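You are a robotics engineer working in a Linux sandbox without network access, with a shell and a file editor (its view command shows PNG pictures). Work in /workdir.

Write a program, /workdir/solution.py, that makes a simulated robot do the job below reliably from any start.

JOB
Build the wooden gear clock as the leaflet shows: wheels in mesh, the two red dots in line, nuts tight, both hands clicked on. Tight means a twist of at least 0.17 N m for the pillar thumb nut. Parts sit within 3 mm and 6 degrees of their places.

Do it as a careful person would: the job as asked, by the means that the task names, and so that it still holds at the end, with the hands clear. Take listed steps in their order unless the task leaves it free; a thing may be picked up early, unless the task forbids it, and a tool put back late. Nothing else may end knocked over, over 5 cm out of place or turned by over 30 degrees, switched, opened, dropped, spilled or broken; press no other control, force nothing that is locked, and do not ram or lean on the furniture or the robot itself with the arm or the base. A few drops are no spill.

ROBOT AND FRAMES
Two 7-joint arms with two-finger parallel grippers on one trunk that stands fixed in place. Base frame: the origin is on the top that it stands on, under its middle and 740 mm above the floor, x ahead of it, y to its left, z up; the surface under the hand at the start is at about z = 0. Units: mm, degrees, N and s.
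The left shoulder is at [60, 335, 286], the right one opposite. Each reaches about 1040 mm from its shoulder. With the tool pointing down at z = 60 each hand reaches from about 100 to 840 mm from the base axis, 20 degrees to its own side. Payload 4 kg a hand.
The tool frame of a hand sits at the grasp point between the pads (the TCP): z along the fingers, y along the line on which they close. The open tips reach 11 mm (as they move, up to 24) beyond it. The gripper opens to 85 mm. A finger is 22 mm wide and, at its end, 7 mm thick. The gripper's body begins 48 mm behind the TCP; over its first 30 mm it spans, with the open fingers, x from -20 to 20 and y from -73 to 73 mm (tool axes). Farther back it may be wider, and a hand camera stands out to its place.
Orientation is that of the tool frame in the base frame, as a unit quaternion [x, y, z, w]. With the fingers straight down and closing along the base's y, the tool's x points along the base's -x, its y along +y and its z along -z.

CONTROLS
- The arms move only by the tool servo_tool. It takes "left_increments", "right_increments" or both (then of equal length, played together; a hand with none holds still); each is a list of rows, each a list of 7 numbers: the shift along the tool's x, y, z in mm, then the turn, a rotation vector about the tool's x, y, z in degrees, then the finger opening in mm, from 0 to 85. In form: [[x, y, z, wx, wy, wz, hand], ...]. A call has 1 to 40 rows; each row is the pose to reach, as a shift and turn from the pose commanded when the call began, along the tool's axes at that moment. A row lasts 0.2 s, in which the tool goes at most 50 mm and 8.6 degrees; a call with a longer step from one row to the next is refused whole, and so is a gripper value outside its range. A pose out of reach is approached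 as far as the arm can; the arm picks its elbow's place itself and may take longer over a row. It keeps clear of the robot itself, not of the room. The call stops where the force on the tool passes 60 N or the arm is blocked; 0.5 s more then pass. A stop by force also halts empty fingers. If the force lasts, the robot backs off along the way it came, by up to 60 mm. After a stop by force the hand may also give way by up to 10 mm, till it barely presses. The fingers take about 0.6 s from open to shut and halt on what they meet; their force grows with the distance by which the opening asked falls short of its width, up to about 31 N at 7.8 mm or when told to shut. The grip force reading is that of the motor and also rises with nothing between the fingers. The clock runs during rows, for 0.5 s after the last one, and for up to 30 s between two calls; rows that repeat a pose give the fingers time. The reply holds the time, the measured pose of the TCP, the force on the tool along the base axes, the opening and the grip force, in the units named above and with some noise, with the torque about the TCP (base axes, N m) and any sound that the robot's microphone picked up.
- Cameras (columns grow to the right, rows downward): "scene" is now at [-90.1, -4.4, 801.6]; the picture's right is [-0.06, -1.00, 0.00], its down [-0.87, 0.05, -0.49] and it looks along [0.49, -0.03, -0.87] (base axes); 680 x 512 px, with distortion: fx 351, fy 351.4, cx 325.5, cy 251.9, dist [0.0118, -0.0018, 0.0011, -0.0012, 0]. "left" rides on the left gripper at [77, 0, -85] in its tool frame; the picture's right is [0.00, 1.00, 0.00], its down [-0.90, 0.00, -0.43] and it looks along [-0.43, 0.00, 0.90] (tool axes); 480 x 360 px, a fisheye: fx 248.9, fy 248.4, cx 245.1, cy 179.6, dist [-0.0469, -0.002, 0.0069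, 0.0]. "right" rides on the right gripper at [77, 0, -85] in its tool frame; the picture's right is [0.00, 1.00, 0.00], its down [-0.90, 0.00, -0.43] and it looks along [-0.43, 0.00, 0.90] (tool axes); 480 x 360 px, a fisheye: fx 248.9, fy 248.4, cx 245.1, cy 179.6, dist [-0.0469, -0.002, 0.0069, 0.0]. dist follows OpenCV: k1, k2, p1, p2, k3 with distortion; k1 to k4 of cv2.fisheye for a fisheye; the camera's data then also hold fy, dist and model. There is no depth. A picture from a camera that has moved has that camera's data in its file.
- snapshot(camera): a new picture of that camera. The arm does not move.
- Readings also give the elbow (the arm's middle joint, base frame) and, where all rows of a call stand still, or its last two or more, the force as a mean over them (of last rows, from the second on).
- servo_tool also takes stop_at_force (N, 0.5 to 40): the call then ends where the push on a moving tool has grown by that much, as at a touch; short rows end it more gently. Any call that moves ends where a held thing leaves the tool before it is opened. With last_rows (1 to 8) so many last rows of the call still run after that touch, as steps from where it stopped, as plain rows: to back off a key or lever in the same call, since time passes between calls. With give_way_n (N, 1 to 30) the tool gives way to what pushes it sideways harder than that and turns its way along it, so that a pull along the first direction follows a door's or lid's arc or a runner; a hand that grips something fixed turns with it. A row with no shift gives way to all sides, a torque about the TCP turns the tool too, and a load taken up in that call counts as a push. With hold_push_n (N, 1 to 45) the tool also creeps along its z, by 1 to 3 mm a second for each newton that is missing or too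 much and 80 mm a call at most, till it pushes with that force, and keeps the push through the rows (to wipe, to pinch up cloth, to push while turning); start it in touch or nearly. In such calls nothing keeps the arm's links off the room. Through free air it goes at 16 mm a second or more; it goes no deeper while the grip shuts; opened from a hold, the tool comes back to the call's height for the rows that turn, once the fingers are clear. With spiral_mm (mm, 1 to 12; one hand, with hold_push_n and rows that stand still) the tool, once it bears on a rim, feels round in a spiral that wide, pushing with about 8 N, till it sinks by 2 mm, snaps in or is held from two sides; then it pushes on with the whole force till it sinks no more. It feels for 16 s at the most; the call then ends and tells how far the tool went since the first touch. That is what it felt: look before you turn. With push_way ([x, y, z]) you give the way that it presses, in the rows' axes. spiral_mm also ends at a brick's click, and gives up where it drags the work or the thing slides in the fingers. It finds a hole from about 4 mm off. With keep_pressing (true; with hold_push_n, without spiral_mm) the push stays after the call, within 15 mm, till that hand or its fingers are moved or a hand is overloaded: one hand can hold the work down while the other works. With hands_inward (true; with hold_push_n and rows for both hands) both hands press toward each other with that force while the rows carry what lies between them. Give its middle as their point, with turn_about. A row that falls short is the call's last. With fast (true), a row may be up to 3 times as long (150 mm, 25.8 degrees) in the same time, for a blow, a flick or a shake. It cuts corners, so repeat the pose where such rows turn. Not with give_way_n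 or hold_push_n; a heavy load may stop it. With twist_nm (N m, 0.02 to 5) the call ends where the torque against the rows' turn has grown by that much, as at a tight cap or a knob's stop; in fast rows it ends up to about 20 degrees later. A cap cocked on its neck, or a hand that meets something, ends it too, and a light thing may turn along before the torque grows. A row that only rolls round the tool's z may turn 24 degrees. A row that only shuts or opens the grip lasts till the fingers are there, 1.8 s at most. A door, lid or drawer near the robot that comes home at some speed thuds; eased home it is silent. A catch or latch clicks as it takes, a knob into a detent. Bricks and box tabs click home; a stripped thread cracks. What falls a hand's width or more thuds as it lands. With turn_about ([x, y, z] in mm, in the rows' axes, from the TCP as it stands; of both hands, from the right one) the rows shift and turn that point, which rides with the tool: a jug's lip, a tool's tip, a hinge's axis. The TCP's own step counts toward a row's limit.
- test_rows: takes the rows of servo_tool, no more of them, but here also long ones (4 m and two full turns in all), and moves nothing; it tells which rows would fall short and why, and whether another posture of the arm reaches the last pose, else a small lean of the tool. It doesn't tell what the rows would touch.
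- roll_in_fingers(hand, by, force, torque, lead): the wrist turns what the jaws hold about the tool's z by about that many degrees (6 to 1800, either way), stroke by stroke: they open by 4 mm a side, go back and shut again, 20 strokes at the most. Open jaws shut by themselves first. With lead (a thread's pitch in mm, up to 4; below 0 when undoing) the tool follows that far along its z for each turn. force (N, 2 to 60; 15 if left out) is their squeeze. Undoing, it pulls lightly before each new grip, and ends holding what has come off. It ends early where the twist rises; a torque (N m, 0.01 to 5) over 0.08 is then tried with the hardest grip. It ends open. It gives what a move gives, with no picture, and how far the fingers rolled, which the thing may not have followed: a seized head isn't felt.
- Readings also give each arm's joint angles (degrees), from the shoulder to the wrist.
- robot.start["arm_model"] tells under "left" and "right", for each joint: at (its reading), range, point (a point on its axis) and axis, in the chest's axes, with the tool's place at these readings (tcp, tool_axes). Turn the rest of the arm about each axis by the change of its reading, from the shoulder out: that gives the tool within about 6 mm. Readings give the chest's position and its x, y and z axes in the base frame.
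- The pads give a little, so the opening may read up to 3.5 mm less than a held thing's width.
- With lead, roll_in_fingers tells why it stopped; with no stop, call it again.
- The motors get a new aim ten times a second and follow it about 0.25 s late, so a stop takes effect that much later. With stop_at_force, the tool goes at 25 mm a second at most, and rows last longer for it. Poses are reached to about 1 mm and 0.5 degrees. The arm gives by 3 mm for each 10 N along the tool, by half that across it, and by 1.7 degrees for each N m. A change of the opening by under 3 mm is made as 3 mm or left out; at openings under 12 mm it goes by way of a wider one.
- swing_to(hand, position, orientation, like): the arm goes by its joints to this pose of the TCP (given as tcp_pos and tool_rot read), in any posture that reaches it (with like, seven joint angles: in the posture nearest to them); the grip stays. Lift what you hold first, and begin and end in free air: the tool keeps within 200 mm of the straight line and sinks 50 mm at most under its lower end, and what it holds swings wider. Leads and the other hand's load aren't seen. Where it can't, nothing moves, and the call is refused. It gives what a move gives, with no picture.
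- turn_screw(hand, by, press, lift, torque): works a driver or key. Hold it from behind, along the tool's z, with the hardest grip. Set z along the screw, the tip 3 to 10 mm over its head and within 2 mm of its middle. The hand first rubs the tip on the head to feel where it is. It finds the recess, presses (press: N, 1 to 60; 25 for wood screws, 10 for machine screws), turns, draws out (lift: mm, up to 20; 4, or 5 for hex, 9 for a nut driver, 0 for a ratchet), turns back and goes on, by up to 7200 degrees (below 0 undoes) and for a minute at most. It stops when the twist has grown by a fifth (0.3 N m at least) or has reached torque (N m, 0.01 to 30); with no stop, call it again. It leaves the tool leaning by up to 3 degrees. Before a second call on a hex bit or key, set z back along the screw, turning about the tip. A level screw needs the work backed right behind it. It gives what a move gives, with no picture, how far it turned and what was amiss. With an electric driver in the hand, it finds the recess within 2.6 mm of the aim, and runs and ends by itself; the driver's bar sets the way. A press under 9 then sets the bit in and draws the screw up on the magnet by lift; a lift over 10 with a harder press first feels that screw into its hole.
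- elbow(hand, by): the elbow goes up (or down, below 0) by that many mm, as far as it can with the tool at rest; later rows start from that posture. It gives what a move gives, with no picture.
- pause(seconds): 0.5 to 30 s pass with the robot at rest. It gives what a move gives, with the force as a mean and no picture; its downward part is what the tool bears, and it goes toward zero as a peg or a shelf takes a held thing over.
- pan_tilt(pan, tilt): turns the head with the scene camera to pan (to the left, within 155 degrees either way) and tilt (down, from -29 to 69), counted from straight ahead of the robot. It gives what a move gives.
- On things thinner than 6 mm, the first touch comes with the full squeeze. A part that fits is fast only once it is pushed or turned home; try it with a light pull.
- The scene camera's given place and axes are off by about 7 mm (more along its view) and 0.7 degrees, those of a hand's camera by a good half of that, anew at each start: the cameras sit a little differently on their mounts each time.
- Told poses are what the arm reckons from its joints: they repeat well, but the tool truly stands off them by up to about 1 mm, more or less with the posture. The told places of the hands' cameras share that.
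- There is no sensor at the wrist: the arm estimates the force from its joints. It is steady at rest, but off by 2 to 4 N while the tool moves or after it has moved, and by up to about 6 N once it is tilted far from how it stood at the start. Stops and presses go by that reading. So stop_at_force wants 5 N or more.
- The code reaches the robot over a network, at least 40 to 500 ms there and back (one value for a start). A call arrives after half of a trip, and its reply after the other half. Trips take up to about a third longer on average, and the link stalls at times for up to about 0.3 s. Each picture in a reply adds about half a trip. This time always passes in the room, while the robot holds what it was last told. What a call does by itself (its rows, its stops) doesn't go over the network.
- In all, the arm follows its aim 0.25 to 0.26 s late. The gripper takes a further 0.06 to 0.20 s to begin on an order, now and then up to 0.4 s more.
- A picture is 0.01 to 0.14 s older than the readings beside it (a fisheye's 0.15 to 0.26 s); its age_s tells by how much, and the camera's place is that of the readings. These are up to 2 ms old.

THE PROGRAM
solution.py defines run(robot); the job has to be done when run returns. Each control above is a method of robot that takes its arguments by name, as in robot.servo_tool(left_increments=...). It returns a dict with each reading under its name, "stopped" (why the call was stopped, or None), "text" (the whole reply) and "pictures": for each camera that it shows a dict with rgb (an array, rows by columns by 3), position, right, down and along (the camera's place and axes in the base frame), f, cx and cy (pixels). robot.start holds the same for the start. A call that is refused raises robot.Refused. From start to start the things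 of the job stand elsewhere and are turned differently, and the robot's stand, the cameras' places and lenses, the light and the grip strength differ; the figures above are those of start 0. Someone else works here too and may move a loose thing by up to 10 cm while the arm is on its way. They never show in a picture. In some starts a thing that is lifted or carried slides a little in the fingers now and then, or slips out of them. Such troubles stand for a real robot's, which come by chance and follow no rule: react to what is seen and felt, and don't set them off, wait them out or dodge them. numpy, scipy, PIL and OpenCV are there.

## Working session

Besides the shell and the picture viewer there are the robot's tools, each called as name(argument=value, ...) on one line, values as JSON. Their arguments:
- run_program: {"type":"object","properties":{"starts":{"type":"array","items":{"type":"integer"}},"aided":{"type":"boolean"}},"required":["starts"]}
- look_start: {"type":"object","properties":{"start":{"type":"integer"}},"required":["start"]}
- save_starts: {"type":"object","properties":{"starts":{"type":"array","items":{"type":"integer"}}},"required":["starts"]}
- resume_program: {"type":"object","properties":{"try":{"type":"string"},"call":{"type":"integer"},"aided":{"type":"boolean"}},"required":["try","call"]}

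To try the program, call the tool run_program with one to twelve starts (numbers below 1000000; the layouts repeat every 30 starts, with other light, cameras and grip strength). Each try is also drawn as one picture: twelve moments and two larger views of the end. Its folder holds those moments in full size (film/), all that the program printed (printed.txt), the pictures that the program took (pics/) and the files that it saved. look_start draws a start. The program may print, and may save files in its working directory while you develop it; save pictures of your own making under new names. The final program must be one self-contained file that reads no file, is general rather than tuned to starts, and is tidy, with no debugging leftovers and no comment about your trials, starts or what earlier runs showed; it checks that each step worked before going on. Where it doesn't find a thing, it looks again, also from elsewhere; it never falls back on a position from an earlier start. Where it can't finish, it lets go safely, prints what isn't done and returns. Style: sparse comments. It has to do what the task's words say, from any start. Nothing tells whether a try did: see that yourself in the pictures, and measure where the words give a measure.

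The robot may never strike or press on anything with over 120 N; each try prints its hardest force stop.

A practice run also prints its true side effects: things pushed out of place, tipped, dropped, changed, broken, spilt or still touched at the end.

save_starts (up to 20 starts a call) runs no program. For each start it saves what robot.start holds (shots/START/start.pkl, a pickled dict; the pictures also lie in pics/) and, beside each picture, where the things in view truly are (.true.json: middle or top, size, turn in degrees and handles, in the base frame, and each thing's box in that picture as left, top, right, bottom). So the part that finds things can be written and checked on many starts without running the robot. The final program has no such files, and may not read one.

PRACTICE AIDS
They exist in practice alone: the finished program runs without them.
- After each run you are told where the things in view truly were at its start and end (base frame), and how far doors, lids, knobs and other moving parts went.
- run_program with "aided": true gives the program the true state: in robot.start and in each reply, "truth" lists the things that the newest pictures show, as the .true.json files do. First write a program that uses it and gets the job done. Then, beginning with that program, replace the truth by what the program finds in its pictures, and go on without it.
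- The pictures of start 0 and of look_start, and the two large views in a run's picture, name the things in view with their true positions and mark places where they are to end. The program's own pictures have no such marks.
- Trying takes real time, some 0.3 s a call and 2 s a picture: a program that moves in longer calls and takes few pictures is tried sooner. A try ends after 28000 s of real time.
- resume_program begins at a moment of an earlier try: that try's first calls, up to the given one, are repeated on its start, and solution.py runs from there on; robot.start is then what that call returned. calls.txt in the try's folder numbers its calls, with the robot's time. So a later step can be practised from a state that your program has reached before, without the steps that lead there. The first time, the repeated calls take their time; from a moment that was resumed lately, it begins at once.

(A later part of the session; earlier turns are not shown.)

```bash
cd /workdir/runs; for r in 041_start163 041_start170 041_start173; do echo == $r; awk '/== step 10/{f=1} f' $r/log.txt | grep -E "== step|grip |inspected|TROUBLE|drag|ways|stock" | cut -c1-170 | head -40; done
```

```text
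== 041_start163
699 1178s == step 10 thumb nut real 2759
707 1186s inspected right thumb nut [140.5 -360.5 -1.82] 0.00 -0.00 0.62 [0.01 0.04 0.62 0.47 0.24 0.21 0.20 0.19 0.18 0.17 0.16 0.16 0.10 0.08] ERR[-1.50 -2.50 -2.30] T0
734 1209s inspected left thumb nut [142.1 -357.9 0.81] 0.00 -0.00 0.72 [0.72] ERR[0.10 0.10 0.30] T0
816 1219s TROUBLE thumb nut the left hand cannot get at it
850 1243s inspected left thumb nut [142.1 -357.8 0.79] 0.00 -0.00 0.75 [0.75] ERR[0.10 0.20 0.30] T0
932 1253s TROUBLE thumb nut the left hand cannot get at it
964 1290s inspected right thumb nut [142.3 -357.8 0.00] 0.00 -0.00 0.72 [0.72] ERR[0.30 0.20 -0.50] T0
964 1290s    ways [[0 0] [90 0] [120 0] [150 0]]
1036 1321s    stock thumb nut [142.2 -357.8 5.59] 1.07 0.75 ERR[0.20 0.20 -0.40] T0
1066 1346s inspected left thumb nut [142.2 -358.2 -0.97] 0.00 -0.00 0.76 [0.76] ERR[0.20 -0.20 -1.50] T0
1148 1356s TROUBLE thumb nut the left hand cannot get at it
1183 1381s inspected left thumb nut [142.1 -357.8 1.05] 0.00 -0.00 0.73 [0.73] ERR[0.10 0.20 0.50] T0
1265 1391s TROUBLE thumb nut the left hand cannot get at it
1296 1426s inspected right thumb nut [142.2 -357.8 0.10] 0.00 -0.00 0.73 [0.73] ERR[0.20 0.20 -0.40] T0
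1296 1426s    ways [[0 0] [90 0] [120 0] [150 0]]
1358 1444s inspected left thumb nut [142.3 -357.9 5.35] 0.00 -0.00 0.73 [0.73] ERR[0.30 0.10 4.90] T0
1440 1454s TROUBLE thumb nut the left hand cannot get at it
1483 1480s inspected left thumb nut [142.4 -357.8 5.20] 0.00 -0.00 0.74 [0.74] ERR[0.40 0.20 4.70] T0
1565 1490s TROUBLE thumb nut the left hand cannot get at it
1612 1517s inspected left thumb nut [142.5 -357.9 5.42] 0.00 -0.00 0.73 [0.73] ERR[0.50 0.10 4.90] T0
1612 1517s    ways [[90 0] [120 0] [210 0] [240 0]]
1656 1528s inspected left thumb nut [142.3 -357.8 5.30] 0.00 -0.00 0.74 [0.74] ERR[0.30 0.20 4.80] T0
1738 1538s TROUBLE thumb nut the left hand cannot get at it
1783 1564s inspected left thumb nut [142.2 -357.9 5.27] 0.00 0.00 0.73 [0.73] ERR[0.20 0.10 4.80] T0
1865 1574s TROUBLE thumb nut the left hand cannot get at it
1892 1606s inspected right thumb nut [142.2 -357.9 0.10] 0.00 0.00 0.77 [0.77] ERR[0.20 0.10 -0.40] T0
1892 1606s    ways [[0 0] [90 0] [120 0] [150 0]]
1943 1629s inspected left thumb nut [142.1 -358.0 0.18] 0.00 -0.00 0.74 [0.74] ERR[0.10 0.00 -0.30] T0
2025 1639s TROUBLE thumb nut the left hand cannot get at it
2060 1664s inspected left thumb nut [142.2 -357.8 0.78] 0.00 -0.00 0.75 [0.75] ERR[0.20 0.20 0.30] T0
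2142 1674s TROUBLE thumb nut the left hand cannot get at it
== 041_start170
916 1504s == step 10 thumb nut real 3166
949 1522s inspected left thumb nut [150.3 -328.9 1.58] 0.00 0.00 0.69 [0.69] ERR[0.30 0.10 1.10] T0
1031 1536s TROUBLE thumb nut the left hand cannot get at it
1085 1575s    stock thumb nut [150.1 -329.0 7.23] 3.17 0.75 ERR[0.10 0.00 1.20] T0
1119 1592s inspected left thumb nut [150.4 -328.9 1.61] 0.00 0.05 0.70 [0.70] ERR[0.40 0.10 1.10] T0
1201 1606s TROUBLE thumb nut the left hand cannot get at it
1225 1637s inspected right thumb nut [150.3 -329.2 -0.02] 0.00 0.05 0.76 [0.76] ERR[0.30 -0.20 -0.50] T0
1225 1637s    ways [[30 0] [60 0] [90 0] [120 0]]
1287 1665s inspected left thumb nut [150.5 -328.8 1.84] 0.00 0.05 0.68 [0.68] ERR[0.50 0.20 1.30] T0
1369 1679s TROUBLE thumb nut the left hand cannot get at it
1423 1718s    stock thumb nut [150.1 -328.9 6.75] 2.89 0.74 ERR[0.10 0.10 0.70] T0
1457 1734s inspected left thumb nut [150.4 -328.7 1.85] 0.00 0.03 0.70 [0.70] ERR[0.40 0.30 1.40] T0
1539 1748s TROUBLE thumb nut the left hand cannot get at it
1563 1779s inspected right thumb nut [150.2 -328.9 -0.18] 0.00 0.03 0.74 [0.74] ERR[0.20 0.10 -0.70] T0
1563 1779s    ways [[30 0] [60 0] [90 0] [120 0]]
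1637 1821s    stock thumb nut [150.0 -328.8 5.25] 1.69 0.73 ERR[-0.00 0.20 -0.70] T0
1669 1838s inspected left thumb nut [150.3 -329.0 1.64] 0.00 0.01 0.71 [0.71] ERR[0.30 -0.00 1.10] T0
1751 1852s TROUBLE thumb nut the left hand cannot get at it
1803 1892s    stock thumb nut [150.1 -328.8 5.53] 1.23 0.73 ERR[0.10 0.20 -0.50] T0
1885 1933s    stock thumb nut [150.0 -329.5 4.77] 0.38 0.73 ERR[0.00 -0.50 -1.20] T0
1937 1969s    stock thumb nut [416.1 342.9 11.0] 150.0 0.26 ERR[63.1 206.9 -55.0] T0
1947 1994s inspected right thumb nut [307.0 246.5 68.5] 99.4 -113.1 0.38 [0.24 0.21 0.30 0.31 0.38 0.30 0.29 0.22 0.19 0.17 0.15 0.14 0.12 0.12 0.12 0.12 0.01 0.00] ERR[-
1955 2011s inspected right thumb nut [388.4 334.1 79.1] 139.5 -63.6 0.37 [0.03 0.12 0.31 0.34 0.37 0.29 0.28 0.25 0.20 0.14 0.12 0.07 0.00] ERR[34.8 201.6 8.90] T0
1963 2026s inspected right thumb nut [399.8 222.3 0.11] 31.8 100.6 0.30 [0.20 0.16 0.26 0.29 0.30 0.25 0.23 0.19 0.17 0.15 0.14 0.13 0.02 0.00] ERR[46.8 89.2 -61.2] T0
1988 2061s    stock thumb nut [150.1 -329.4 5.38] 2.36 0.75 ERR[0.10 -0.40 -0.60] T0
2047 2115s    stock thumb nut [408.8 345.8 18.1] 135.8 0.39 ERR[55.8 209.8 -47.9] T0
2057 2145s inspected right thumb nut [398.5 220.4 6.71] 55.5 80.8 0.51 [0.23 0.23 0.34 0.38 0.28 0.51 0.32 0.28 0.26 0.17 0.14 0.12 0.12 0.11 0.00 0.00 0.00] ERR[45.9 88.
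2065 2161s inspected right thumb nut [314.6 335.6 59.5] 13.5 -0.05 0.45 [0.29 0.19 0.45 0.30 0.29 0.29 0.25 0.19 0.15 0.15 0.12 0.04 0.00] ERR[-37.1 199.7 -1.20] T0
2073 2177s inspected right thumb nut [404.6 221.8 1.94] 41.9 102.8 0.30 [0.02 0.28 0.26 0.28 0.30 0.27 0.25 0.24 0.22 0.19 0.01 0.00 0.00 0.00] ERR[50.1 89.1 -60.0] T0
2081 2193s inspected right thumb nut [392.6 342.6 37.5] 0.00 0.00 0.31 [0.03 0.08 0.31 0.28 0.28 0.30 0.28 0.22 0.15 0.14 0.08 0.00 0.00 0.00 0.00 0.00] ERR[39.6 206.6 -2
2089 2208s inspected right thumb nut [302.2 244.5 67.1] 109.8 -158.7 0.38 [0.30 0.27 0.31 0.34 0.26 0.38 0.38 0.31 0.28 0.24 0.21 0.17 0.16 0.15 0.11 0.10] ERR[-45.6 108.
2097 2225s inspected right thumb nut [377.8 336.5 71.6] 27.6 -0.59 0.36 [0.04 0.14 0.30 0.26 0.36 0.29 0.25 0.21 0.21 0.14 0.00 0.00] ERR[27.4 200.3 10.5] T0
2122 2257s    stock thumb nut [150.2 -329.4 5.19] 0.49 0.60 ERR[0.20 -0.40 -0.80] T0
2181 2304s    stock thumb nut [315.3 328.8 76.2] 116.0 0.40 ERR[-37.7 192.8 10.2] T0
2191 2331s inspected right thumb nut [404.2 222.7 3.30] 42.2 101.9 0.32 [0.02 0.21 0.30 0.19 0.32 0.24 0.24 0.24 0.20 0.17 0.15 0.00 0.00 0.00] ERR[49.6 90.1 -58.6] T0
2199 2346s inspected right thumb nut [314.8 336.2 58.3] 13.7 0.00 0.46 [0.30 0.26 0.46 0.30 0.34 0.29 0.26 0.15 0.14 0.12 0.12 0.04] ERR[-36.9 200.2 -2.30] T0
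2207 2360s inspected right thumb nut [271.0 227.4 25.2] 111.1 -100.6 0.33 [0.02 0.11 0.25 0.29 0.33 0.29 0.27 0.25 0.20 0.18 0.17 0.01 0.00 0.00 0.00] ERR[-82.0 96.5 -42.
2215 2378s inspected right thumb nut [364.4 328.7 70.5] 88.0 0.87 0.38 [0.14 0.21 0.29 0.29 0.38 0.27 0.21 0.21 0.16 0.12 0.00 0.00 0.00] ERR[16.9 193.2 4.60] T0
2223 2392s inspected right thumb nut [401.1 222.9 3.01] 38.7 82.7 0.32 [0.01 0.03 0.26 0.16 0.32 0.25 0.24 0.21 0.19 0.17 0.16 0.14 0.12 0.10 0.01 0.01] ERR[47.5 90.3 -58
2231 2409s inspected right thumb nut [311.8 334.2 62.9] 63.7 20.4 0.33 [0.27 0.19 0.29 0.27 0.33 0.28 0.25 0.21 0.19 0.19 0.16 0.09 0.04 0.00] ERR[-36.9 200.6 -0.60] T0
== 041_start173
856 1539s == step 10 thumb nut real 3173
902 1566s inspected left thumb nut [122.5 -403.1 2.99] 0.00 -0.00 0.74 [0.74] ERR[0.50 -0.10 2.50] T0
984 1602s TROUBLE thumb nut the left hand cannot get at it
1030 1643s inspected left thumb nut [122.4 -403.1 2.29] 0.00 0.00 0.72 [0.72] ERR[0.40 -0.10 1.80] T0
1112 1678s TROUBLE thumb nut the left hand cannot get at it
1136 1718s inspected right thumb nut [122.5 -403.3 0.11] 0.00 0.00 0.74 [0.74] ERR[0.50 -0.30 -0.40] T0
1136 1718s    ways [[0 0] [90 0] [120 0] [180 0]]
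1161 1744s inspected left thumb nut [122.4 -403.4 4.29] 0.00 0.00 0.68 [0.68] ERR[0.40 -0.40 3.80] T0
1243 1779s TROUBLE thumb nut the left hand cannot get at it
1296 1822s inspected left thumb nut [122.3 -403.7 1.01] 0.00 0.00 0.74 [0.74] ERR[0.30 -0.70 0.50] T0
1378 1858s TROUBLE thumb nut the left hand cannot get at it
1405 1899s inspected right thumb nut [122.3 -403.2 0.57] 0.00 0.00 0.74 [0.74] ERR[0.30 -0.20 0.10] T0
1405 1899s    ways [[90 0] [120 0] [180 0] [210 0]]
1438 1926s inspected left thumb nut [122.4 -403.5 0.82] 0.00 0.00 0.69 [0.69] ERR[0.40 -0.50 0.30] T0
1520 1962s TROUBLE thumb nut the left hand cannot get at it
1569 2015s inspected left thumb nut [122.5 -403.4 2.14] 0.00 0.00 0.73 [0.73] ERR[0.50 -0.40 1.60] T0
1651 2050s TROUBLE thumb nut the left hand cannot get at it
1668 2074s TROUBLE thumb nut the left arm did not get to [121. -26. 122.]
1690 2110s inspected right thumb nut [122.2 -403.4 0.64] 0.00 0.00 0.74 [0.74] ERR[0.20 -0.40 0.10] T0
1690 2110s    ways [[90 0] [120 0] [180 0] [210 0]]
1724 2144s inspected left thumb nut [122.4 -403.2 2.62] 0.00 0.00 0.69 [0.69] ERR[0.40 -0.20 2.10] T0
1806 2180s TROUBLE thumb nut the left hand cannot get at it
1859 2223s inspected left thumb nut [121.9 -403.8 -0.26] 0.00 0.00 0.74 [0.74] ERR[-0.10 -0.80 -0.80] T0
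1941 2258s TROUBLE thumb nut the left hand cannot get at it
1968 2300s inspected right thumb nut [122.4 -403.2 0.53] 0.00 0.00 0.73 [0.73] ERR[0.40 -0.20 0.00] T0
1968 2300s    ways [[90 0] [120 0] [180 0] [210 0]]
2001 2327s inspected left thumb nut [122.3 -403.3 2.43] 0.00 -0.00 0.69 [0.69] ERR[0.30 -0.30 1.90] T0
2083 2363s TROUBLE thumb nut the left hand cannot get at it
```

```bash
cd /workdir/dev; cat off.py t14.py; sed -n 1,80p shapes.py
```

```text
# offline helpers on top of the solution's modules
import glob, json, os, pickle, types, sys
os.environ.setdefault('OMP_NUM_THREADS','1')
for _m in ('head','shapes','vision','motion','grips','task'): exec(compile(open(f'/workdir/dev/{_m}.py').read(),_m,'exec'))
STATE,CALL0,STOP_AT,MAX_TRIES,DROPS,SEED,MIDS=None,0,99,6,0,0,{}
exec(open('/workdir/dev/dbg.py').read())
def tag_picture(p): pass
def show(*a,**k): pass
def say(*a): print(' '.join(fmt(x) for x in a))
def log(*a):
    if os.environ.get('V'): say(*a)
from tl import load, save, grid, gam
class FH:
    def __init__(s, side): s.side = side; s.mount = np.zeros(6)
CT = np.array([[0, 1, 0], [-.9026, 0, -.4305], [-.4305, 0, .9026]]).T
def pic(f, hand, gap=85.):
    d = load(f); u,_,vt=np.linalg.svd(np.array([d['right'],d['down'],d['along']]).T); A = u@vt @ CT.T
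    hand.pos, hand.axes, hand.gap = d['position'] - A @ CAMERA_PLACE, A, gap
    p = Picture(d, hand); p.name = f.split('/')[-1][:-4]; return p
def rundir(run): return sorted(glob.glob(f'/workdir/runs/{run}*'))[0]
def pics(run, hand, a=1, b=9999, gap=85.):
    fs=sorted(glob.glob(f'{rundir(run)}/pics/*_{hand.side}.png'), key=lambda f: int(f.split('/')[-1].split('_')[0]))
    return [pic(f, hand, gap) for f in fs if a<=int(f.split('/')[-1].split('_')[0])<=b]
def unpack(p): return p and Part(SHAPES[p[0]],np.array(p[1]),np.array(p[2]),p[3])
class Run:
    def __init__(s,run):
        s.dir=rundir(run); s.name=os.path.basename(s.dir); s.meta,s.cases=pickle.load(open(s.dir+'/cases.pkl','rb'))
        for c in s.cases:
            c['part'],c['prior']=unpack(c['part']),unpack(c['prior']); c['built']=[unpack(b) for b in c['built']]; c['others']=[unpack(o) for o in c['others']]
            c['others']=[replace(o,shape=joined(c['built'])) if o.shape is PLATE else o for o in c['others']]
        fs=sorted(glob.glob(s.dir+'/pics/*.png'),key=lambda f:int(f.split('/')[-1].split('_')[0])); ks=sorted(s.meta); s.files={}
        J=[(f,np.array(json.load(open(f[:-4]+'.json'))['position'])) for f in fs]; i=0
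        for k in ks:
            m=s.meta[k]; e=m['tool'][0]+m['tool'][1]@CAMERA_PLACE
            d=[np.linalg.norm(j[1]-e) for j in J[i:i+14]]
            n=next((n for n,x in enumerate(d) if x<4),int(np.argmin(d)))
            if d[n]>4: print('loose match',k,d[n])
            s.files[k]=J[i+n][0]; i+=n+1
        s.mounts={s.meta[c['call']]['side']:c['mount'] for c in s.cases}
    def pic(s,call):
        m=s.meta[call]; h=FH(m['side']); h.mount=s.mounts.get(h.side,np.zeros(6)).copy(); h.pos,h.axes,h.gap=m['tool']
        p=Picture(load(s.files[call]),h); p.call=call; DBG['truth']=m['truth']; return p
def overlay(p, parts, centre=None, half=40, zoom=4, others=(), g=.8, draw=True, text=''):
    c = p.project(parts[0].middle if centre is None else centre) if half else np.array([240, 180])
    hx, hy = (half, half) if half else (240, 180)
    M = np.array([[zoom, 0, zoom * (hx - c[0])], [0, zoom, zoom * (hy - c[1])]], float)
    im = cv2.warpAffine(gam(p.rgb, g), M, (int(2 * hx * zoom), int(2 * hy * zoom)), flags=cv2.INTER_CUBIC)
    for q in parts if draw else []:
        pts = p.trace(q, [o for o in list(parts) + list(others) if o is not q])[0]
        for u, v in p.project(pts) @ M[:, :2].T + M[:, 2]:
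            if 0 <= v < im.shape[0] - 1 and 0 <= u < im.shape[1] - 1: im[int(round(v)), int(round(u))] = (0, 255, 255)
            if zoom >= 3: cv2.circle(im, (int(round(u)), int(round(v))), 1, (0, 255, 255), -1)
    im=np.ascontiguousarray(im[::-1, ::-1]); cv2.putText(im,text,(4,14),0,.5,(255,255,0)); return im
def fake_job(start=0):
    st=pickle.load(open(f'/workdir/shots/{start}/start.pkl','rb')); st.setdefault('stopped',None); st.setdefault('text','')
    job=Job(types.SimpleNamespace(start=st,pause=lambda **k:None))
    for h in job.hands:
        h.pos,h.axes=np.array([330.,h.sign*470,360]),tool_axes(h.sign*90); h.aim=h.pos,h.axes; h.joints=[h.sign*25,5,0,95,0,80,115]
    return job
np.set_printoptions(precision=2, suppress=True, linewidth=170)
from off import *
import time, re
INV={v:k for k,v in NAMES.items()}
def layout(n):
    txt=open('/workdir/layouts.txt').read().split('--- ')[1:]
    b=[t for t in txt if t.split()[0]==str(n)][0]
    out=[]
    for l in b.splitlines()[1:]:
        m=re.match(r'\s+([a-z ]+) (\[.*?\]) (\[.*?\]) (\S+) (\S+)',l)
        if not m: continue
        name=INV.get(m[1],m[1])
        if name not in SHAPES: continue
        s=SHAPES[name]; c=np.array(eval(m[2])); yaw=float(m[4]); tilt=float(m[5])
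        if s is PLATE: out.append(upright(s,at_height(c,0),yaw+90)); continue
        axes=turn([0,0,yaw+90])@turn([0,tilt,0])
        out.append(Part(s,c-axes@np.array([{'short hand':17,'long hand':33}.get(name,0),0,s.height/2]),axes,.7))
    return out
if __name__=='__main__':
  for n in map(int,sys.argv[1:]):
    job=fake_job(n); L=layout(n); job.plate=L[0]; job.loose=L[1:]
    print('---',n,job.plate.pos,job.plate.spin)
    for seat in SEATS:
        part=[p for p in job.loose if p.shape is seat.shape][0]; job.loose.remove(part)
        t=time.time(); row=[]
        for h in job.hands:
            P=[p for p in [next(job.plans(h,part,seat),None)] if p]
            row.append('%s %s'%(h.side[0],'none' if not P else 'c%.0f y%.0f p%.0f %s'%(P[0].cost,P[0].pose.yaw,P[0].pose.pitch,'seat' if P[0].target is seat else 'rest T%.0f'%P[0].target.tilt)))
        print('  %-14s'%seat.shape.name,part.middle.round(),'T%.0f'%part.tilt,'|',' | '.join(row),'  %.1fs'%(time.time()-t))
        job.built.append(upright(seat.shape,seat.pos,0))


# ---------------------------------------------------------------- the parts

def circle(radius, z, centre=(0., 0.)):
    """Points on an edge, each with the stretch of edge that it stands for."""
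    n = int(np.clip(radius * 4, 16, 160))
    angles = np.arange(n) * 360 / n
    return np.hstack([heading(angles) * radius + [*centre, z], heading(angles + 90) * 2 * np.pi * radius / n])


def segment(a, b):
    a, b = np.array(a, float), np.array(b, float)
    n = max(2, round(np.linalg.norm(b - a) / 1.5))
    return np.hstack([a + np.outer((np.arange(n) + .5) / n, b - a), np.tile((b - a) / n, (n, 1))])


@dataclass(frozen=True)
class Drum:
    radius: float
    low: float
    high: float
    bore: float = 0.
    centre: tuple = (0., 0.)
    smooth: bool = True


@dataclass(eq=False)
class Shape:
    """A part as drums about upright axes, with its foot at z = 0 and any pointer or dot along x."""
    name: str
    drums: list
    rims: list          # (radius, z) of the round edges about its axis
    marks: list = ()    # the edges that show how it is turned
    period: float = 0.  # the turn after which the marks repeat
    skin: list = ()     # (material, radius, z) of bands on its surface
    floors: tuple = ()  # heights at which it may rest
    grip: tuple = ()    # the width between the pads and the lowest that the finger tips may go
    tint: tuple = ()    # for a part that may lie on its side: weights of log red, green and blue that make it stand out
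    dot: tuple = ()     # the middle of its red dot

    def __post_init__(self):
        self.edges = np.vstack([circle(*rim) for rim in self.rims] + list(self.marks))
        self.radius = max(d.radius for d in self.drums)
        self.height = max(d.high for d in self.drums)
        self.bulk = math.hypot(max(d.radius + math.hypot(*d.centre) for d in self.drums), self.height)
        self.lying_tilt = 90 if len(self.drums) == 1 else 101


@dataclass(eq=False)
class Part:
    shape: Shape
    pos: np.ndarray
    axes: np.ndarray
    score: float = 0.
    oriented: bool = False  # where both ends look alike: whether it is known which is the top

    @property
    def spin(self):
        return bearing(self.axes[:, 0])

    @property
    def tilt(self):
        return math.degrees(math.acos(np.clip(self.axes[2, 2], -1, 1)))

    @property
    def stands(self):
        return self.tilt < (40 if self.shape.tint else 70)

    @property
    def middle(self):
        return self.point([0, 0, self.shape.height / 2])

    @property
    def bottom(self):
        lean = math.sin(math.radians(self.tilt))
        return min(self.point(UP * z)[2] - d.radius * lean for d in self.shape.drums for z in (d.low, d.high))

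    def point(self, local):
        return self.pos + np.asarray(local, float) @ self.axes.T
```

```bash
cd /workdir/runs; awk '/== step 10/{f=1} f' 041_start153/log.txt | grep -v -E "wrench|   ~|   plate|offset|in hand" | cut -c1-190 | head -70
```

```text
864 1719s == step 10 thumb nut real 3439
874 1734s    stock thumb nut [392.0 -104.7 10.5] 87.9 0.51 ERR[1.00 1.30 4.50] T180
874 1734s    spare thumb nut [314.1 219.5 70.7] 109.9 0.28 ERR[-13.9 143.5 4.70] T0
882 1750s inspected right thumb nut [391.1 -106.4 0.37] 0.00 164.4 0.77 [0.77 0.55] ERR[0.10 -0.40 -0.10] T180
890 1760s inspected right thumb nut [391.1 -106.3 0.14] 0.00 164.4 0.76 [0.76] ERR[0.10 -0.30 -0.40] T180
891 1760s grip right 9.74 [391.1 -106.3 26.0] -225.6 0.00 0.00 21.2 to seat
898 1771s hover [0.41 -0.54 1.39] 0.73 ERR[0.50 -0.90 1.00] T180
900 1776s closed 22.0 [0.27 0.37 0.05] [2.10 -0.10 2.90] J [43 38 13 116 -18 28 -63]
908 1786s    near [0.27 -0.08 0.00] 0.47
914 1797s    rise [0.15 0.35 -2.02] [0.00 -0.30 2.80] False
914 1797s    rise [0.15 0.35 -2.02] [0.00 -0.30 2.80] False
920 1804s seated? [0.21 0.32 5.74] 180.0 0.00 0.65 ERR[0.00 -0.30 0.90] T180
924 1811s seated? [-0.24 0.25 5.17] 180.0 0.00 0.72 ERR[-0.30 0.00 0.30] T180
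928 1819s seated? [0.15 0.17 5.36] 180.0 0.00 0.67 ERR[-0.30 0.20 0.50] T180
928 1819s TROUBLE thumb nut it has not gone home
932 1824s seated? [0.16 0.16 5.25] 180.0 0.00 0.69 ERR[-0.20 -0.00 0.40] T180
936 1830s seated? [0.02 0.56 5.72] 180.0 0.00 0.71 ERR[0.20 -0.30 0.90] T180
940 1836s seated? [0.32 0.18 5.12] 180.0 0.00 0.68 ERR[-0.30 0.00 0.30] T180
948 1860s inspected right thumb nut [217.2 -39.2 71.9] 180.0 0.85 0.70 [0.70 0.42] ERR[0.20 -0.20 0.40] T180
949 1860s grip right 178.6 [220.1 -49.4 89.1] -254.1 24.0 0.00 21.2 to rest T90
956 1877s hover [-0.26 0.13 -0.25] 0.73 ERR[-0.00 -0.00 0.10] T180
958 1882s closed 20.5 [0.05 0.13 0.34] [1.30 -2.30 0.40] J [35 23 -5 141 -74 20 -43]
961 1887s    ! servo_tool stopped in row 5 (right hand): the held thing left the tool; the commanded pose is now the measured one
961 1887s    oops it slipped out of the fingers
963 1889s TROUBLE thumb nut it slipped out of the fingers
967 1893s seated? [-0.32 -0.06 -2.32] 0.00 0.00 0.50 ERR[-0.70 3.10 -2.20] T144
972 1902s nut [216.9 -40.8 64.3] 0.62 ERR[-0.10 1.20 -2.20] T144
976 1943s rolled 540.0 [-0.77 -0.50 -0.07] 31.7 None [[[306.0 -14.0 35.0] -89.0] [[217.0 -41.0 66.0] 129.0]]
979 1989s rolled 540.0 [0.43 -0.60 -0.37] 31.7 None [[[306.0 -15.0 35.0] -89.0] [[217.0 -41.0 66.0] -51.0]]
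982 2035s rolled 540.0 [0.43 -0.40 -0.27] 31.7 None [[[306.0 -15.0 35.0] -89.0] [[217.0 -41.0 66.0] 129.0]]
985 2080s rolled 495.0 [0.73 -0.60 -0.17] 31.7 None [[[306.0 -15.0 35.0] -89.0] [[218.0 -41.0 66.0] -7.00]]
1316 2565s seated? [-0.10 0.28 -4.66] 0.00 0.00 0.71 ERR[1.30 -0.70 1.50] T180
1316 2565s TROUBLE thumb nut it has not screwed down tight
1320 2570s seated? [-0.13 0.25 -4.67] 0.00 0.00 0.70 ERR[1.30 -0.70 1.50] T180
1325 2577s nut [216.4 -40.3 62.0] 0.72 ERR[0.40 -0.30 1.50] T180
1872 3375s seated? [-0.02 0.43 -5.54] 0.00 0.00 0.70 ERR[0.10 0.10 0.60] T180
1872 3375s TROUBLE thumb nut it has not screwed down tight
1876 3379s seated? [-0.05 0.47 -5.61] 0.00 0.00 0.71 ERR[0.00 -0.20 0.50] T180
1881 3386s nut [217.0 -39.8 61.0] 0.72 ERR[-0.00 0.20 0.50] T180
2428 4192s seated? [-0.10 0.14 -5.20] 0.00 0.00 0.71 ERR[0.60 0.20 0.90] T180
2428 4192s TROUBLE thumb nut it has not screwed down tight
2432 4197s seated? [-0.08 0.16 -5.19] 0.00 0.00 0.70 ERR[0.50 0.10 1.00] T180
2437 4204s nut [216.6 -39.5 61.5] 0.72 ERR[-0.40 0.50 1.00] T180
2984 5015s seated? [-0.05 0.19 -5.67] 0.00 0.00 0.71 ERR[0.00 -0.30 0.50] T180
2984 5015s TROUBLE thumb nut it has not screwed down tight
2988 5020s seated? [-0.06 0.19 -5.69] 0.00 0.00 0.71 ERR[0.00 -0.30 0.50] T180
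2993 5027s nut [217.1 -38.8 61.0] 0.72 ERR[0.10 0.20 0.50] T180
3540 5834s seated? [-0.04 0.47 -5.89] 0.00 0.00 0.71 ERR[0.60 0.30 0.30] T180
3540 5834s TROUBLE thumb nut it has not screwed down tight
3544 5838s seated? [-0.03 0.32 -5.89] 0.00 0.00 0.71 ERR[0.60 0.20 0.30] T180
3549 5846s nut [217.6 -38.5 60.8] 0.71 ERR[0.60 0.50 0.30] T180
4096 6652s seated? [-0.00 0.65 -5.49] 0.00 0.00 0.71 ERR[-0.30 -0.40 0.70] T180
4096 6652s TROUBLE thumb nut it has not screwed down tight
4100 6657s seated? [-0.02 0.67 -5.55] 0.00 0.00 0.71 ERR[-0.30 -0.30 0.60] T180
4105 6664s nut [217.6 -38.0 61.1] 0.70 ERR[-0.40 0.00 0.60] T180
4652 7461s seated? [-0.09 0.29 -5.27] 0.00 0.00 0.71 ERR[0.70 -0.20 0.90] T180
4652 7461s TROUBLE thumb nut it has not screwed down tight
4656 7466s seated? [-0.07 0.44 -5.29] 0.00 0.00 0.71 ERR[1.00 -0.40 0.90] T180
4661 7473s nut [217.2 -38.0 61.4] 0.71 ERR[0.20 -0.00 0.90] T180
5208 8272s seated? [-0.06 0.06 -5.75] 0.00 0.00 0.71 ERR[-0.30 -0.30 0.40] T180
5208 8272s TROUBLE thumb nut it has not screwed down tight
```

```bash
cd /workdir/dev; sed -n 80,240p shapes.py
```

```text
        return self.pos + np.asarray(local, float) @ self.axes.T

    def moved(self, shift, twist=(0, 0, 0)):
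        """Shifted, and turned about its middle."""
        spin = turn(twist)
        return replace(self, pos=self.middle + shift + spin @ (self.pos - self.middle), axes=spin @ self.axes)

    def upended(self):
        return self.moved(0, self.axes[:, 0] * 180)

    def swung(self, pivot, angle):
        """Turned about the upright line through `pivot`."""
        spin = turn(UP * angle)
        return replace(self, pos=pivot + spin @ (self.pos - pivot), axes=spin @ self.axes)

    def within(self, pos, axes):
        """The part as seen from the frame at `pos` with these axes."""
        return replace(self, pos=(self.pos - pos) @ axes, axes=axes.T @ self.axes)

    def carried(self, pos, axes):
        """The reverse of `within`."""
        return replace(self, pos=pos + axes @ self.pos, axes=axes @ self.axes)

    def distance(self, points):
        """How far the points are from the part's drums; below 0 inside."""
        local = (np.atleast_2d(points) - self.pos) @ self.axes
        gaps = []
        for drum in self.shape.drums:
            radial = np.hypot(*(local[:, :2] - drum.centre).T)
            across = np.maximum(radial - drum.radius, drum.bore - radial if drum.bore else -np.inf)
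            gaps.append(np.maximum(across, np.maximum(drum.low - local[:, 2], local[:, 2] - drum.high)))
        return np.min(gaps, axis=0)

    def holds(self, point):
        return self.distance(point)[0] < 1

    def hides(self, points, eye):
        points, eye = (points - self.pos) @ self.axes, (eye - self.pos) @ self.axes
        way = eye - points
        way[:, 2] += 1e-9
        hidden = np.zeros(len(points), bool)
        if np.all((points * points).sum(1) - (points * unit(way)).sum(1) ** 2 > self.shape.bulk ** 2):
            return hidden
        for drum in self.shape.drums:
            ends = np.sort((np.array([drum.low + .1, drum.high - .1]) - points[:, 2:]) / way[:, 2:], axis=1).clip(0, 1)
            off = points[:, :2] - drum.centre
            closest = np.clip(-(off * way[:, :2]).sum(1) / ((way[:, :2] ** 2).sum(1) + 1e-9), *ends.T)
            radii = np.linalg.norm(off[:, None] + np.c_[ends, closest][..., None] * way[:, None, :2], axis=2)
            hidden |= (ends[:, 1] > ends[:, 0]) & (radii.min(1) < drum.radius - .1) & (radii.max(1) > drum.bore + .1)
        return hidden

    def outline(self, eye):
        """The edges and the flanks of the drums as seen from `eye`."""
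        pieces, local = [self.shape.edges], (eye - self.pos) @ self.axes
        for drum in self.shape.drums:
            away = apart(local, drum.centre)
            if drum.smooth and drum.high - drum.low > 4 and away > drum.radius * 1.2:
                for side in (-1, 1):
                    angle = bearing(local[:2] - drum.centre) + side * math.degrees(math.acos(drum.radius / away))
                    flank = heading(angle)[:2] * drum.radius + drum.centre
                    pieces.append(segment([*flank, drum.low], [*flank, drum.high]))
        edges = np.vstack(pieces)
        return self.point(edges[:, :3]), edges[:, 3:] @ self.axes.T


def upright(shape, pos, spin=0.):
    return Part(shape, np.array(pos, float), turn([0, 0, spin]))


def core(part):
    return replace(part, shape=replace(part.shape, marks=())) if part.shape.marks else part


def spokes(count, inner, outer, width, z, end_width=None):
    """Both sides of evenly spread teeth, spokes or pointers."""
    ends = np.array([[inner, width / 2, z], [outer, (end_width or width) / 2, z]])
    return [segment(*(ends * [1, side, 1]) @ turn([0, 0, k * 360 / count]).T)
            for k in range(count) for side in (-1, 1)]


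# Ranges of log(red / green), log(green / blue) and log brightness against the picture's median.
BRASS = (-.15, .3), (.34, 2), (-2, 2)
COPPER = (.25, .7), (.05, .45), (-2, 1)
MAPLE = (-.1, .13), (.07, .32), (-.4, 2)
WALNUT = (.08, .5), (0, .3), (-2, 1)
BLACK = (-.08, .08), (-.1, .13), (-3, -.1)
YELLOW, RED = (.2, .8, -1), (1, -.9, -.1)

PLATE_TOP, RING_TOP = 31., 61.
DOT = heading(0.) * 66
HOLE = heading(135.) * 60
STUDS = [heading(angle) * 92.5 for angle in (-45., 75., -165.)]

PLATE = Shape('back plate',
              [Drum(112, 15, 31, smooth=False), Drum(9, 31, 32.5), Drum(4.65, 32.5, 67)]
              + [Drum(3, 31, 69, centre=tuple(stud[:2])) for stud in STUDS],
              [(112, 31), (9, 32.5), (4.65, 32.5), (4.65, 67)],
              marks=[circle(5, 31, DOT[:2]), circle(5, 31, HOLE[:2])]
              + [circle(*rim, stud[:2]) for stud in STUDS for rim in ((3, 31), (2.6, 69.3))],
              period=360, skin=[(WALNUT, 72, 31.1), (WALNUT, 109, 31.1)], floors=(0,), dot=(DOT[0], 0, 31.1))
CANNON = Shape('cannon pinion', [Drum(17.5, 0, 8.5, smooth=False), Drum(7.7, 8.5, 45), Drum(7, 45, 52)],
               [(4.4, 52), (7, 52)], marks=spokes(10, 12, 16, 3.8, 8.5), period=36,
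               skin=[(COPPER, 10, 8.6), (COPPER, 7.8, 22), (COPPER, 7.8, 38)],
               floors=(0, 12, 18, 31), grip=(15.4, 24), tint=RED)
PIN = Shape('arbor pin', [Drum(4.65, .4, 8), Drum(9, 8, 9.8), Drum(4.65, 9.8, 35.4)],
            [(4.6, 35.4), (9, 9.6), (4.65, 9.8), (4.6, .4)],
            skin=[(BRASS, 4.7, 17), (BRASS, 4.7, 29), (BRASS, 6.5, 9.9)],
            floors=(0, 13, 31), grip=(9.3, 13), tint=YELLOW)
MINUTE_WHEEL = Shape('minute wheel', [Drum(47.5, 0, 8.2, smooth=False), Drum(15, 8.2, 20.2, smooth=False)],
                     [(32.8, 8.3), (4.9, 20.3)], marks=spokes(30, 42.5, 46, 4.4, 8.3) + spokes(5, 19, 31, 9, 8.3),
                     period=72, skin=[(MAPLE, 37, 8.3), (COPPER, 7.5, 20.3)], floors=(0, 12, 20, 31), grip=(29, 10))
PINION = Shape('minute pinion', MINUTE_WHEEL.drums, [], marks=spokes(8, 9.5, 13, 3.6, 20.3), period=45)
HOUR_WHEEL = Shape('hour wheel', [Drum(50.5, 0, 8.2, smooth=False), Drum(12.35, 8.2, 29), Drum(11.25, 29, 35)],
                   [(35.8, 8.3), (18.3, 8.3), (12.35, 8.6), (12.2, 29), (11.25, 35), (8.15, 35)],
                   marks=spokes(32, 45.5, 49, 4.4, 8.3) + spokes(4, 20, 34, 9, 8.3), period=90,
                   skin=[(MAPLE, 40, 8.3)], floors=(0, 12, 20, 31), grip=(24, 12))
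PILLAR = Shape('ring pillar', [Drum(8.6, 0, 24)], [(8.6, 24), (3.4, 24), (8.6, 0), (3.4, 0)],
               skin=[(COPPER, 6, 24), (COPPER, 6, 0), (COPPER, 8.7, 12)],
               floors=(0, 13.5, 31), grip=(17.2, 7), tint=RED)
RING = Shape('chapter ring', [Drum(104.9, 0, 6, bore=79.8, smooth=False)], [(104.9, 6), (79.8, 6)],
             marks=[circle(7, 6, (92.5, 0))] + [circle(3.5, 6, s[:2]) for s in STUDS], period=360,
             skin=[(MAPLE, 84, 6)], floors=(0, 12, 20), grip=(25.1, -4), dot=(92.5, 0, 6.1))
NUT = Shape('thumb nut', [Drum(10.8, 0, 11)], [(10.85, 11), (3, 11), (10.75, 0), (3, 0)],
            skin=[(BRASS, 7, 11), (BRASS, 7, 0), (BRASS, 10.9, 5.5)],
            floors=(0, 13.5, 31, 61), grip=(21.2, 2), tint=YELLOW)
SHORT_HAND = Shape('short hand', [Drum(15.5, 0, 6)], [(15.5, 6), (11, 6), (15.5, .3)],
                   marks=spokes(1, 16, 58, 10, 6, end_width=2), period=360,
                   skin=[(BLACK, 13.2, 6)], floors=(0, 12, 20, 31, 50, 61), grip=(31, .7))
LONG_HAND = Shape('long hand', [Drum(11.5, 0, 6)], [(11.4, 6), (6.9, 6), (11.5, .3)],
                  marks=spokes(1, 12, 85, 8, 6, end_width=2), period=360,
                  skin=[(BLACK, 9.2, 6)], floors=(0, 12, 20, 31, 50, 61), grip=(22.5, .7))
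POINTERS = SHORT_HAND, LONG_HAND
PAD_EDGES = [([11, 49.45, -22], [11, 49.45, 4]), ([11, 44.27, -23], [11, 44.27, 4]),
             ([11, 45, -26.65], [11, 49, -26.65]), ([11, 44, 7.45], [11, 48, 7.45]),
             ([-8, 42.6, 10.43], [6, 42.6, 10.43]), ([-11, 42.83, -15], [-11, 42.83, 6])]
PADS = Shape('open finger pads', [Drum(0, 0, 0)], [],
             [segment(*np.multiply(ends, [1, side, 1])) for ends in PAD_EDGES for side in (1, -1)])


def joined(parts):
    """The plate with the parts that sit on it, given in its frame, as one shape."""
    drums, marks = list(PLATE.drums), list(PLATE.marks)
    for part in parts:
        x, y, z = part.pos
        drums += [replace(d, low=d.low + z, high=d.high + z, centre=(x, y)) for d in part.shape.drums]
        edges = (part if part.shape is RING else core(part)).shape.edges
        marks.append(np.hstack([part.point(edges[:, :3]), edges[:, 3:] @ part.axes.T]))
    return replace(PLATE, drums=drums, marks=marks)


def around(shape, centre):
    """The shape with only those edges that lie near the upright line through `centre`."""
    near = np.hypot(*(shape.edges[:, :2] - centre[:2]).T) < 12.4
    drums = [replace(d, smooth=d.smooth and d.radius < 12.4 and apart(d.centre, centre) < 1) for d in shape.drums]
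    return replace(shape, drums=drums, rims=[], marks=[shape.edges[near]])


def either_way_up(part):
    """The part, and the same upended where it lies on its side with no telling which end is the top."""
    return [part, part.upended()] if part.shape in (PILLAR, NUT) and not (part.oriented or part.stands) else [part]
```

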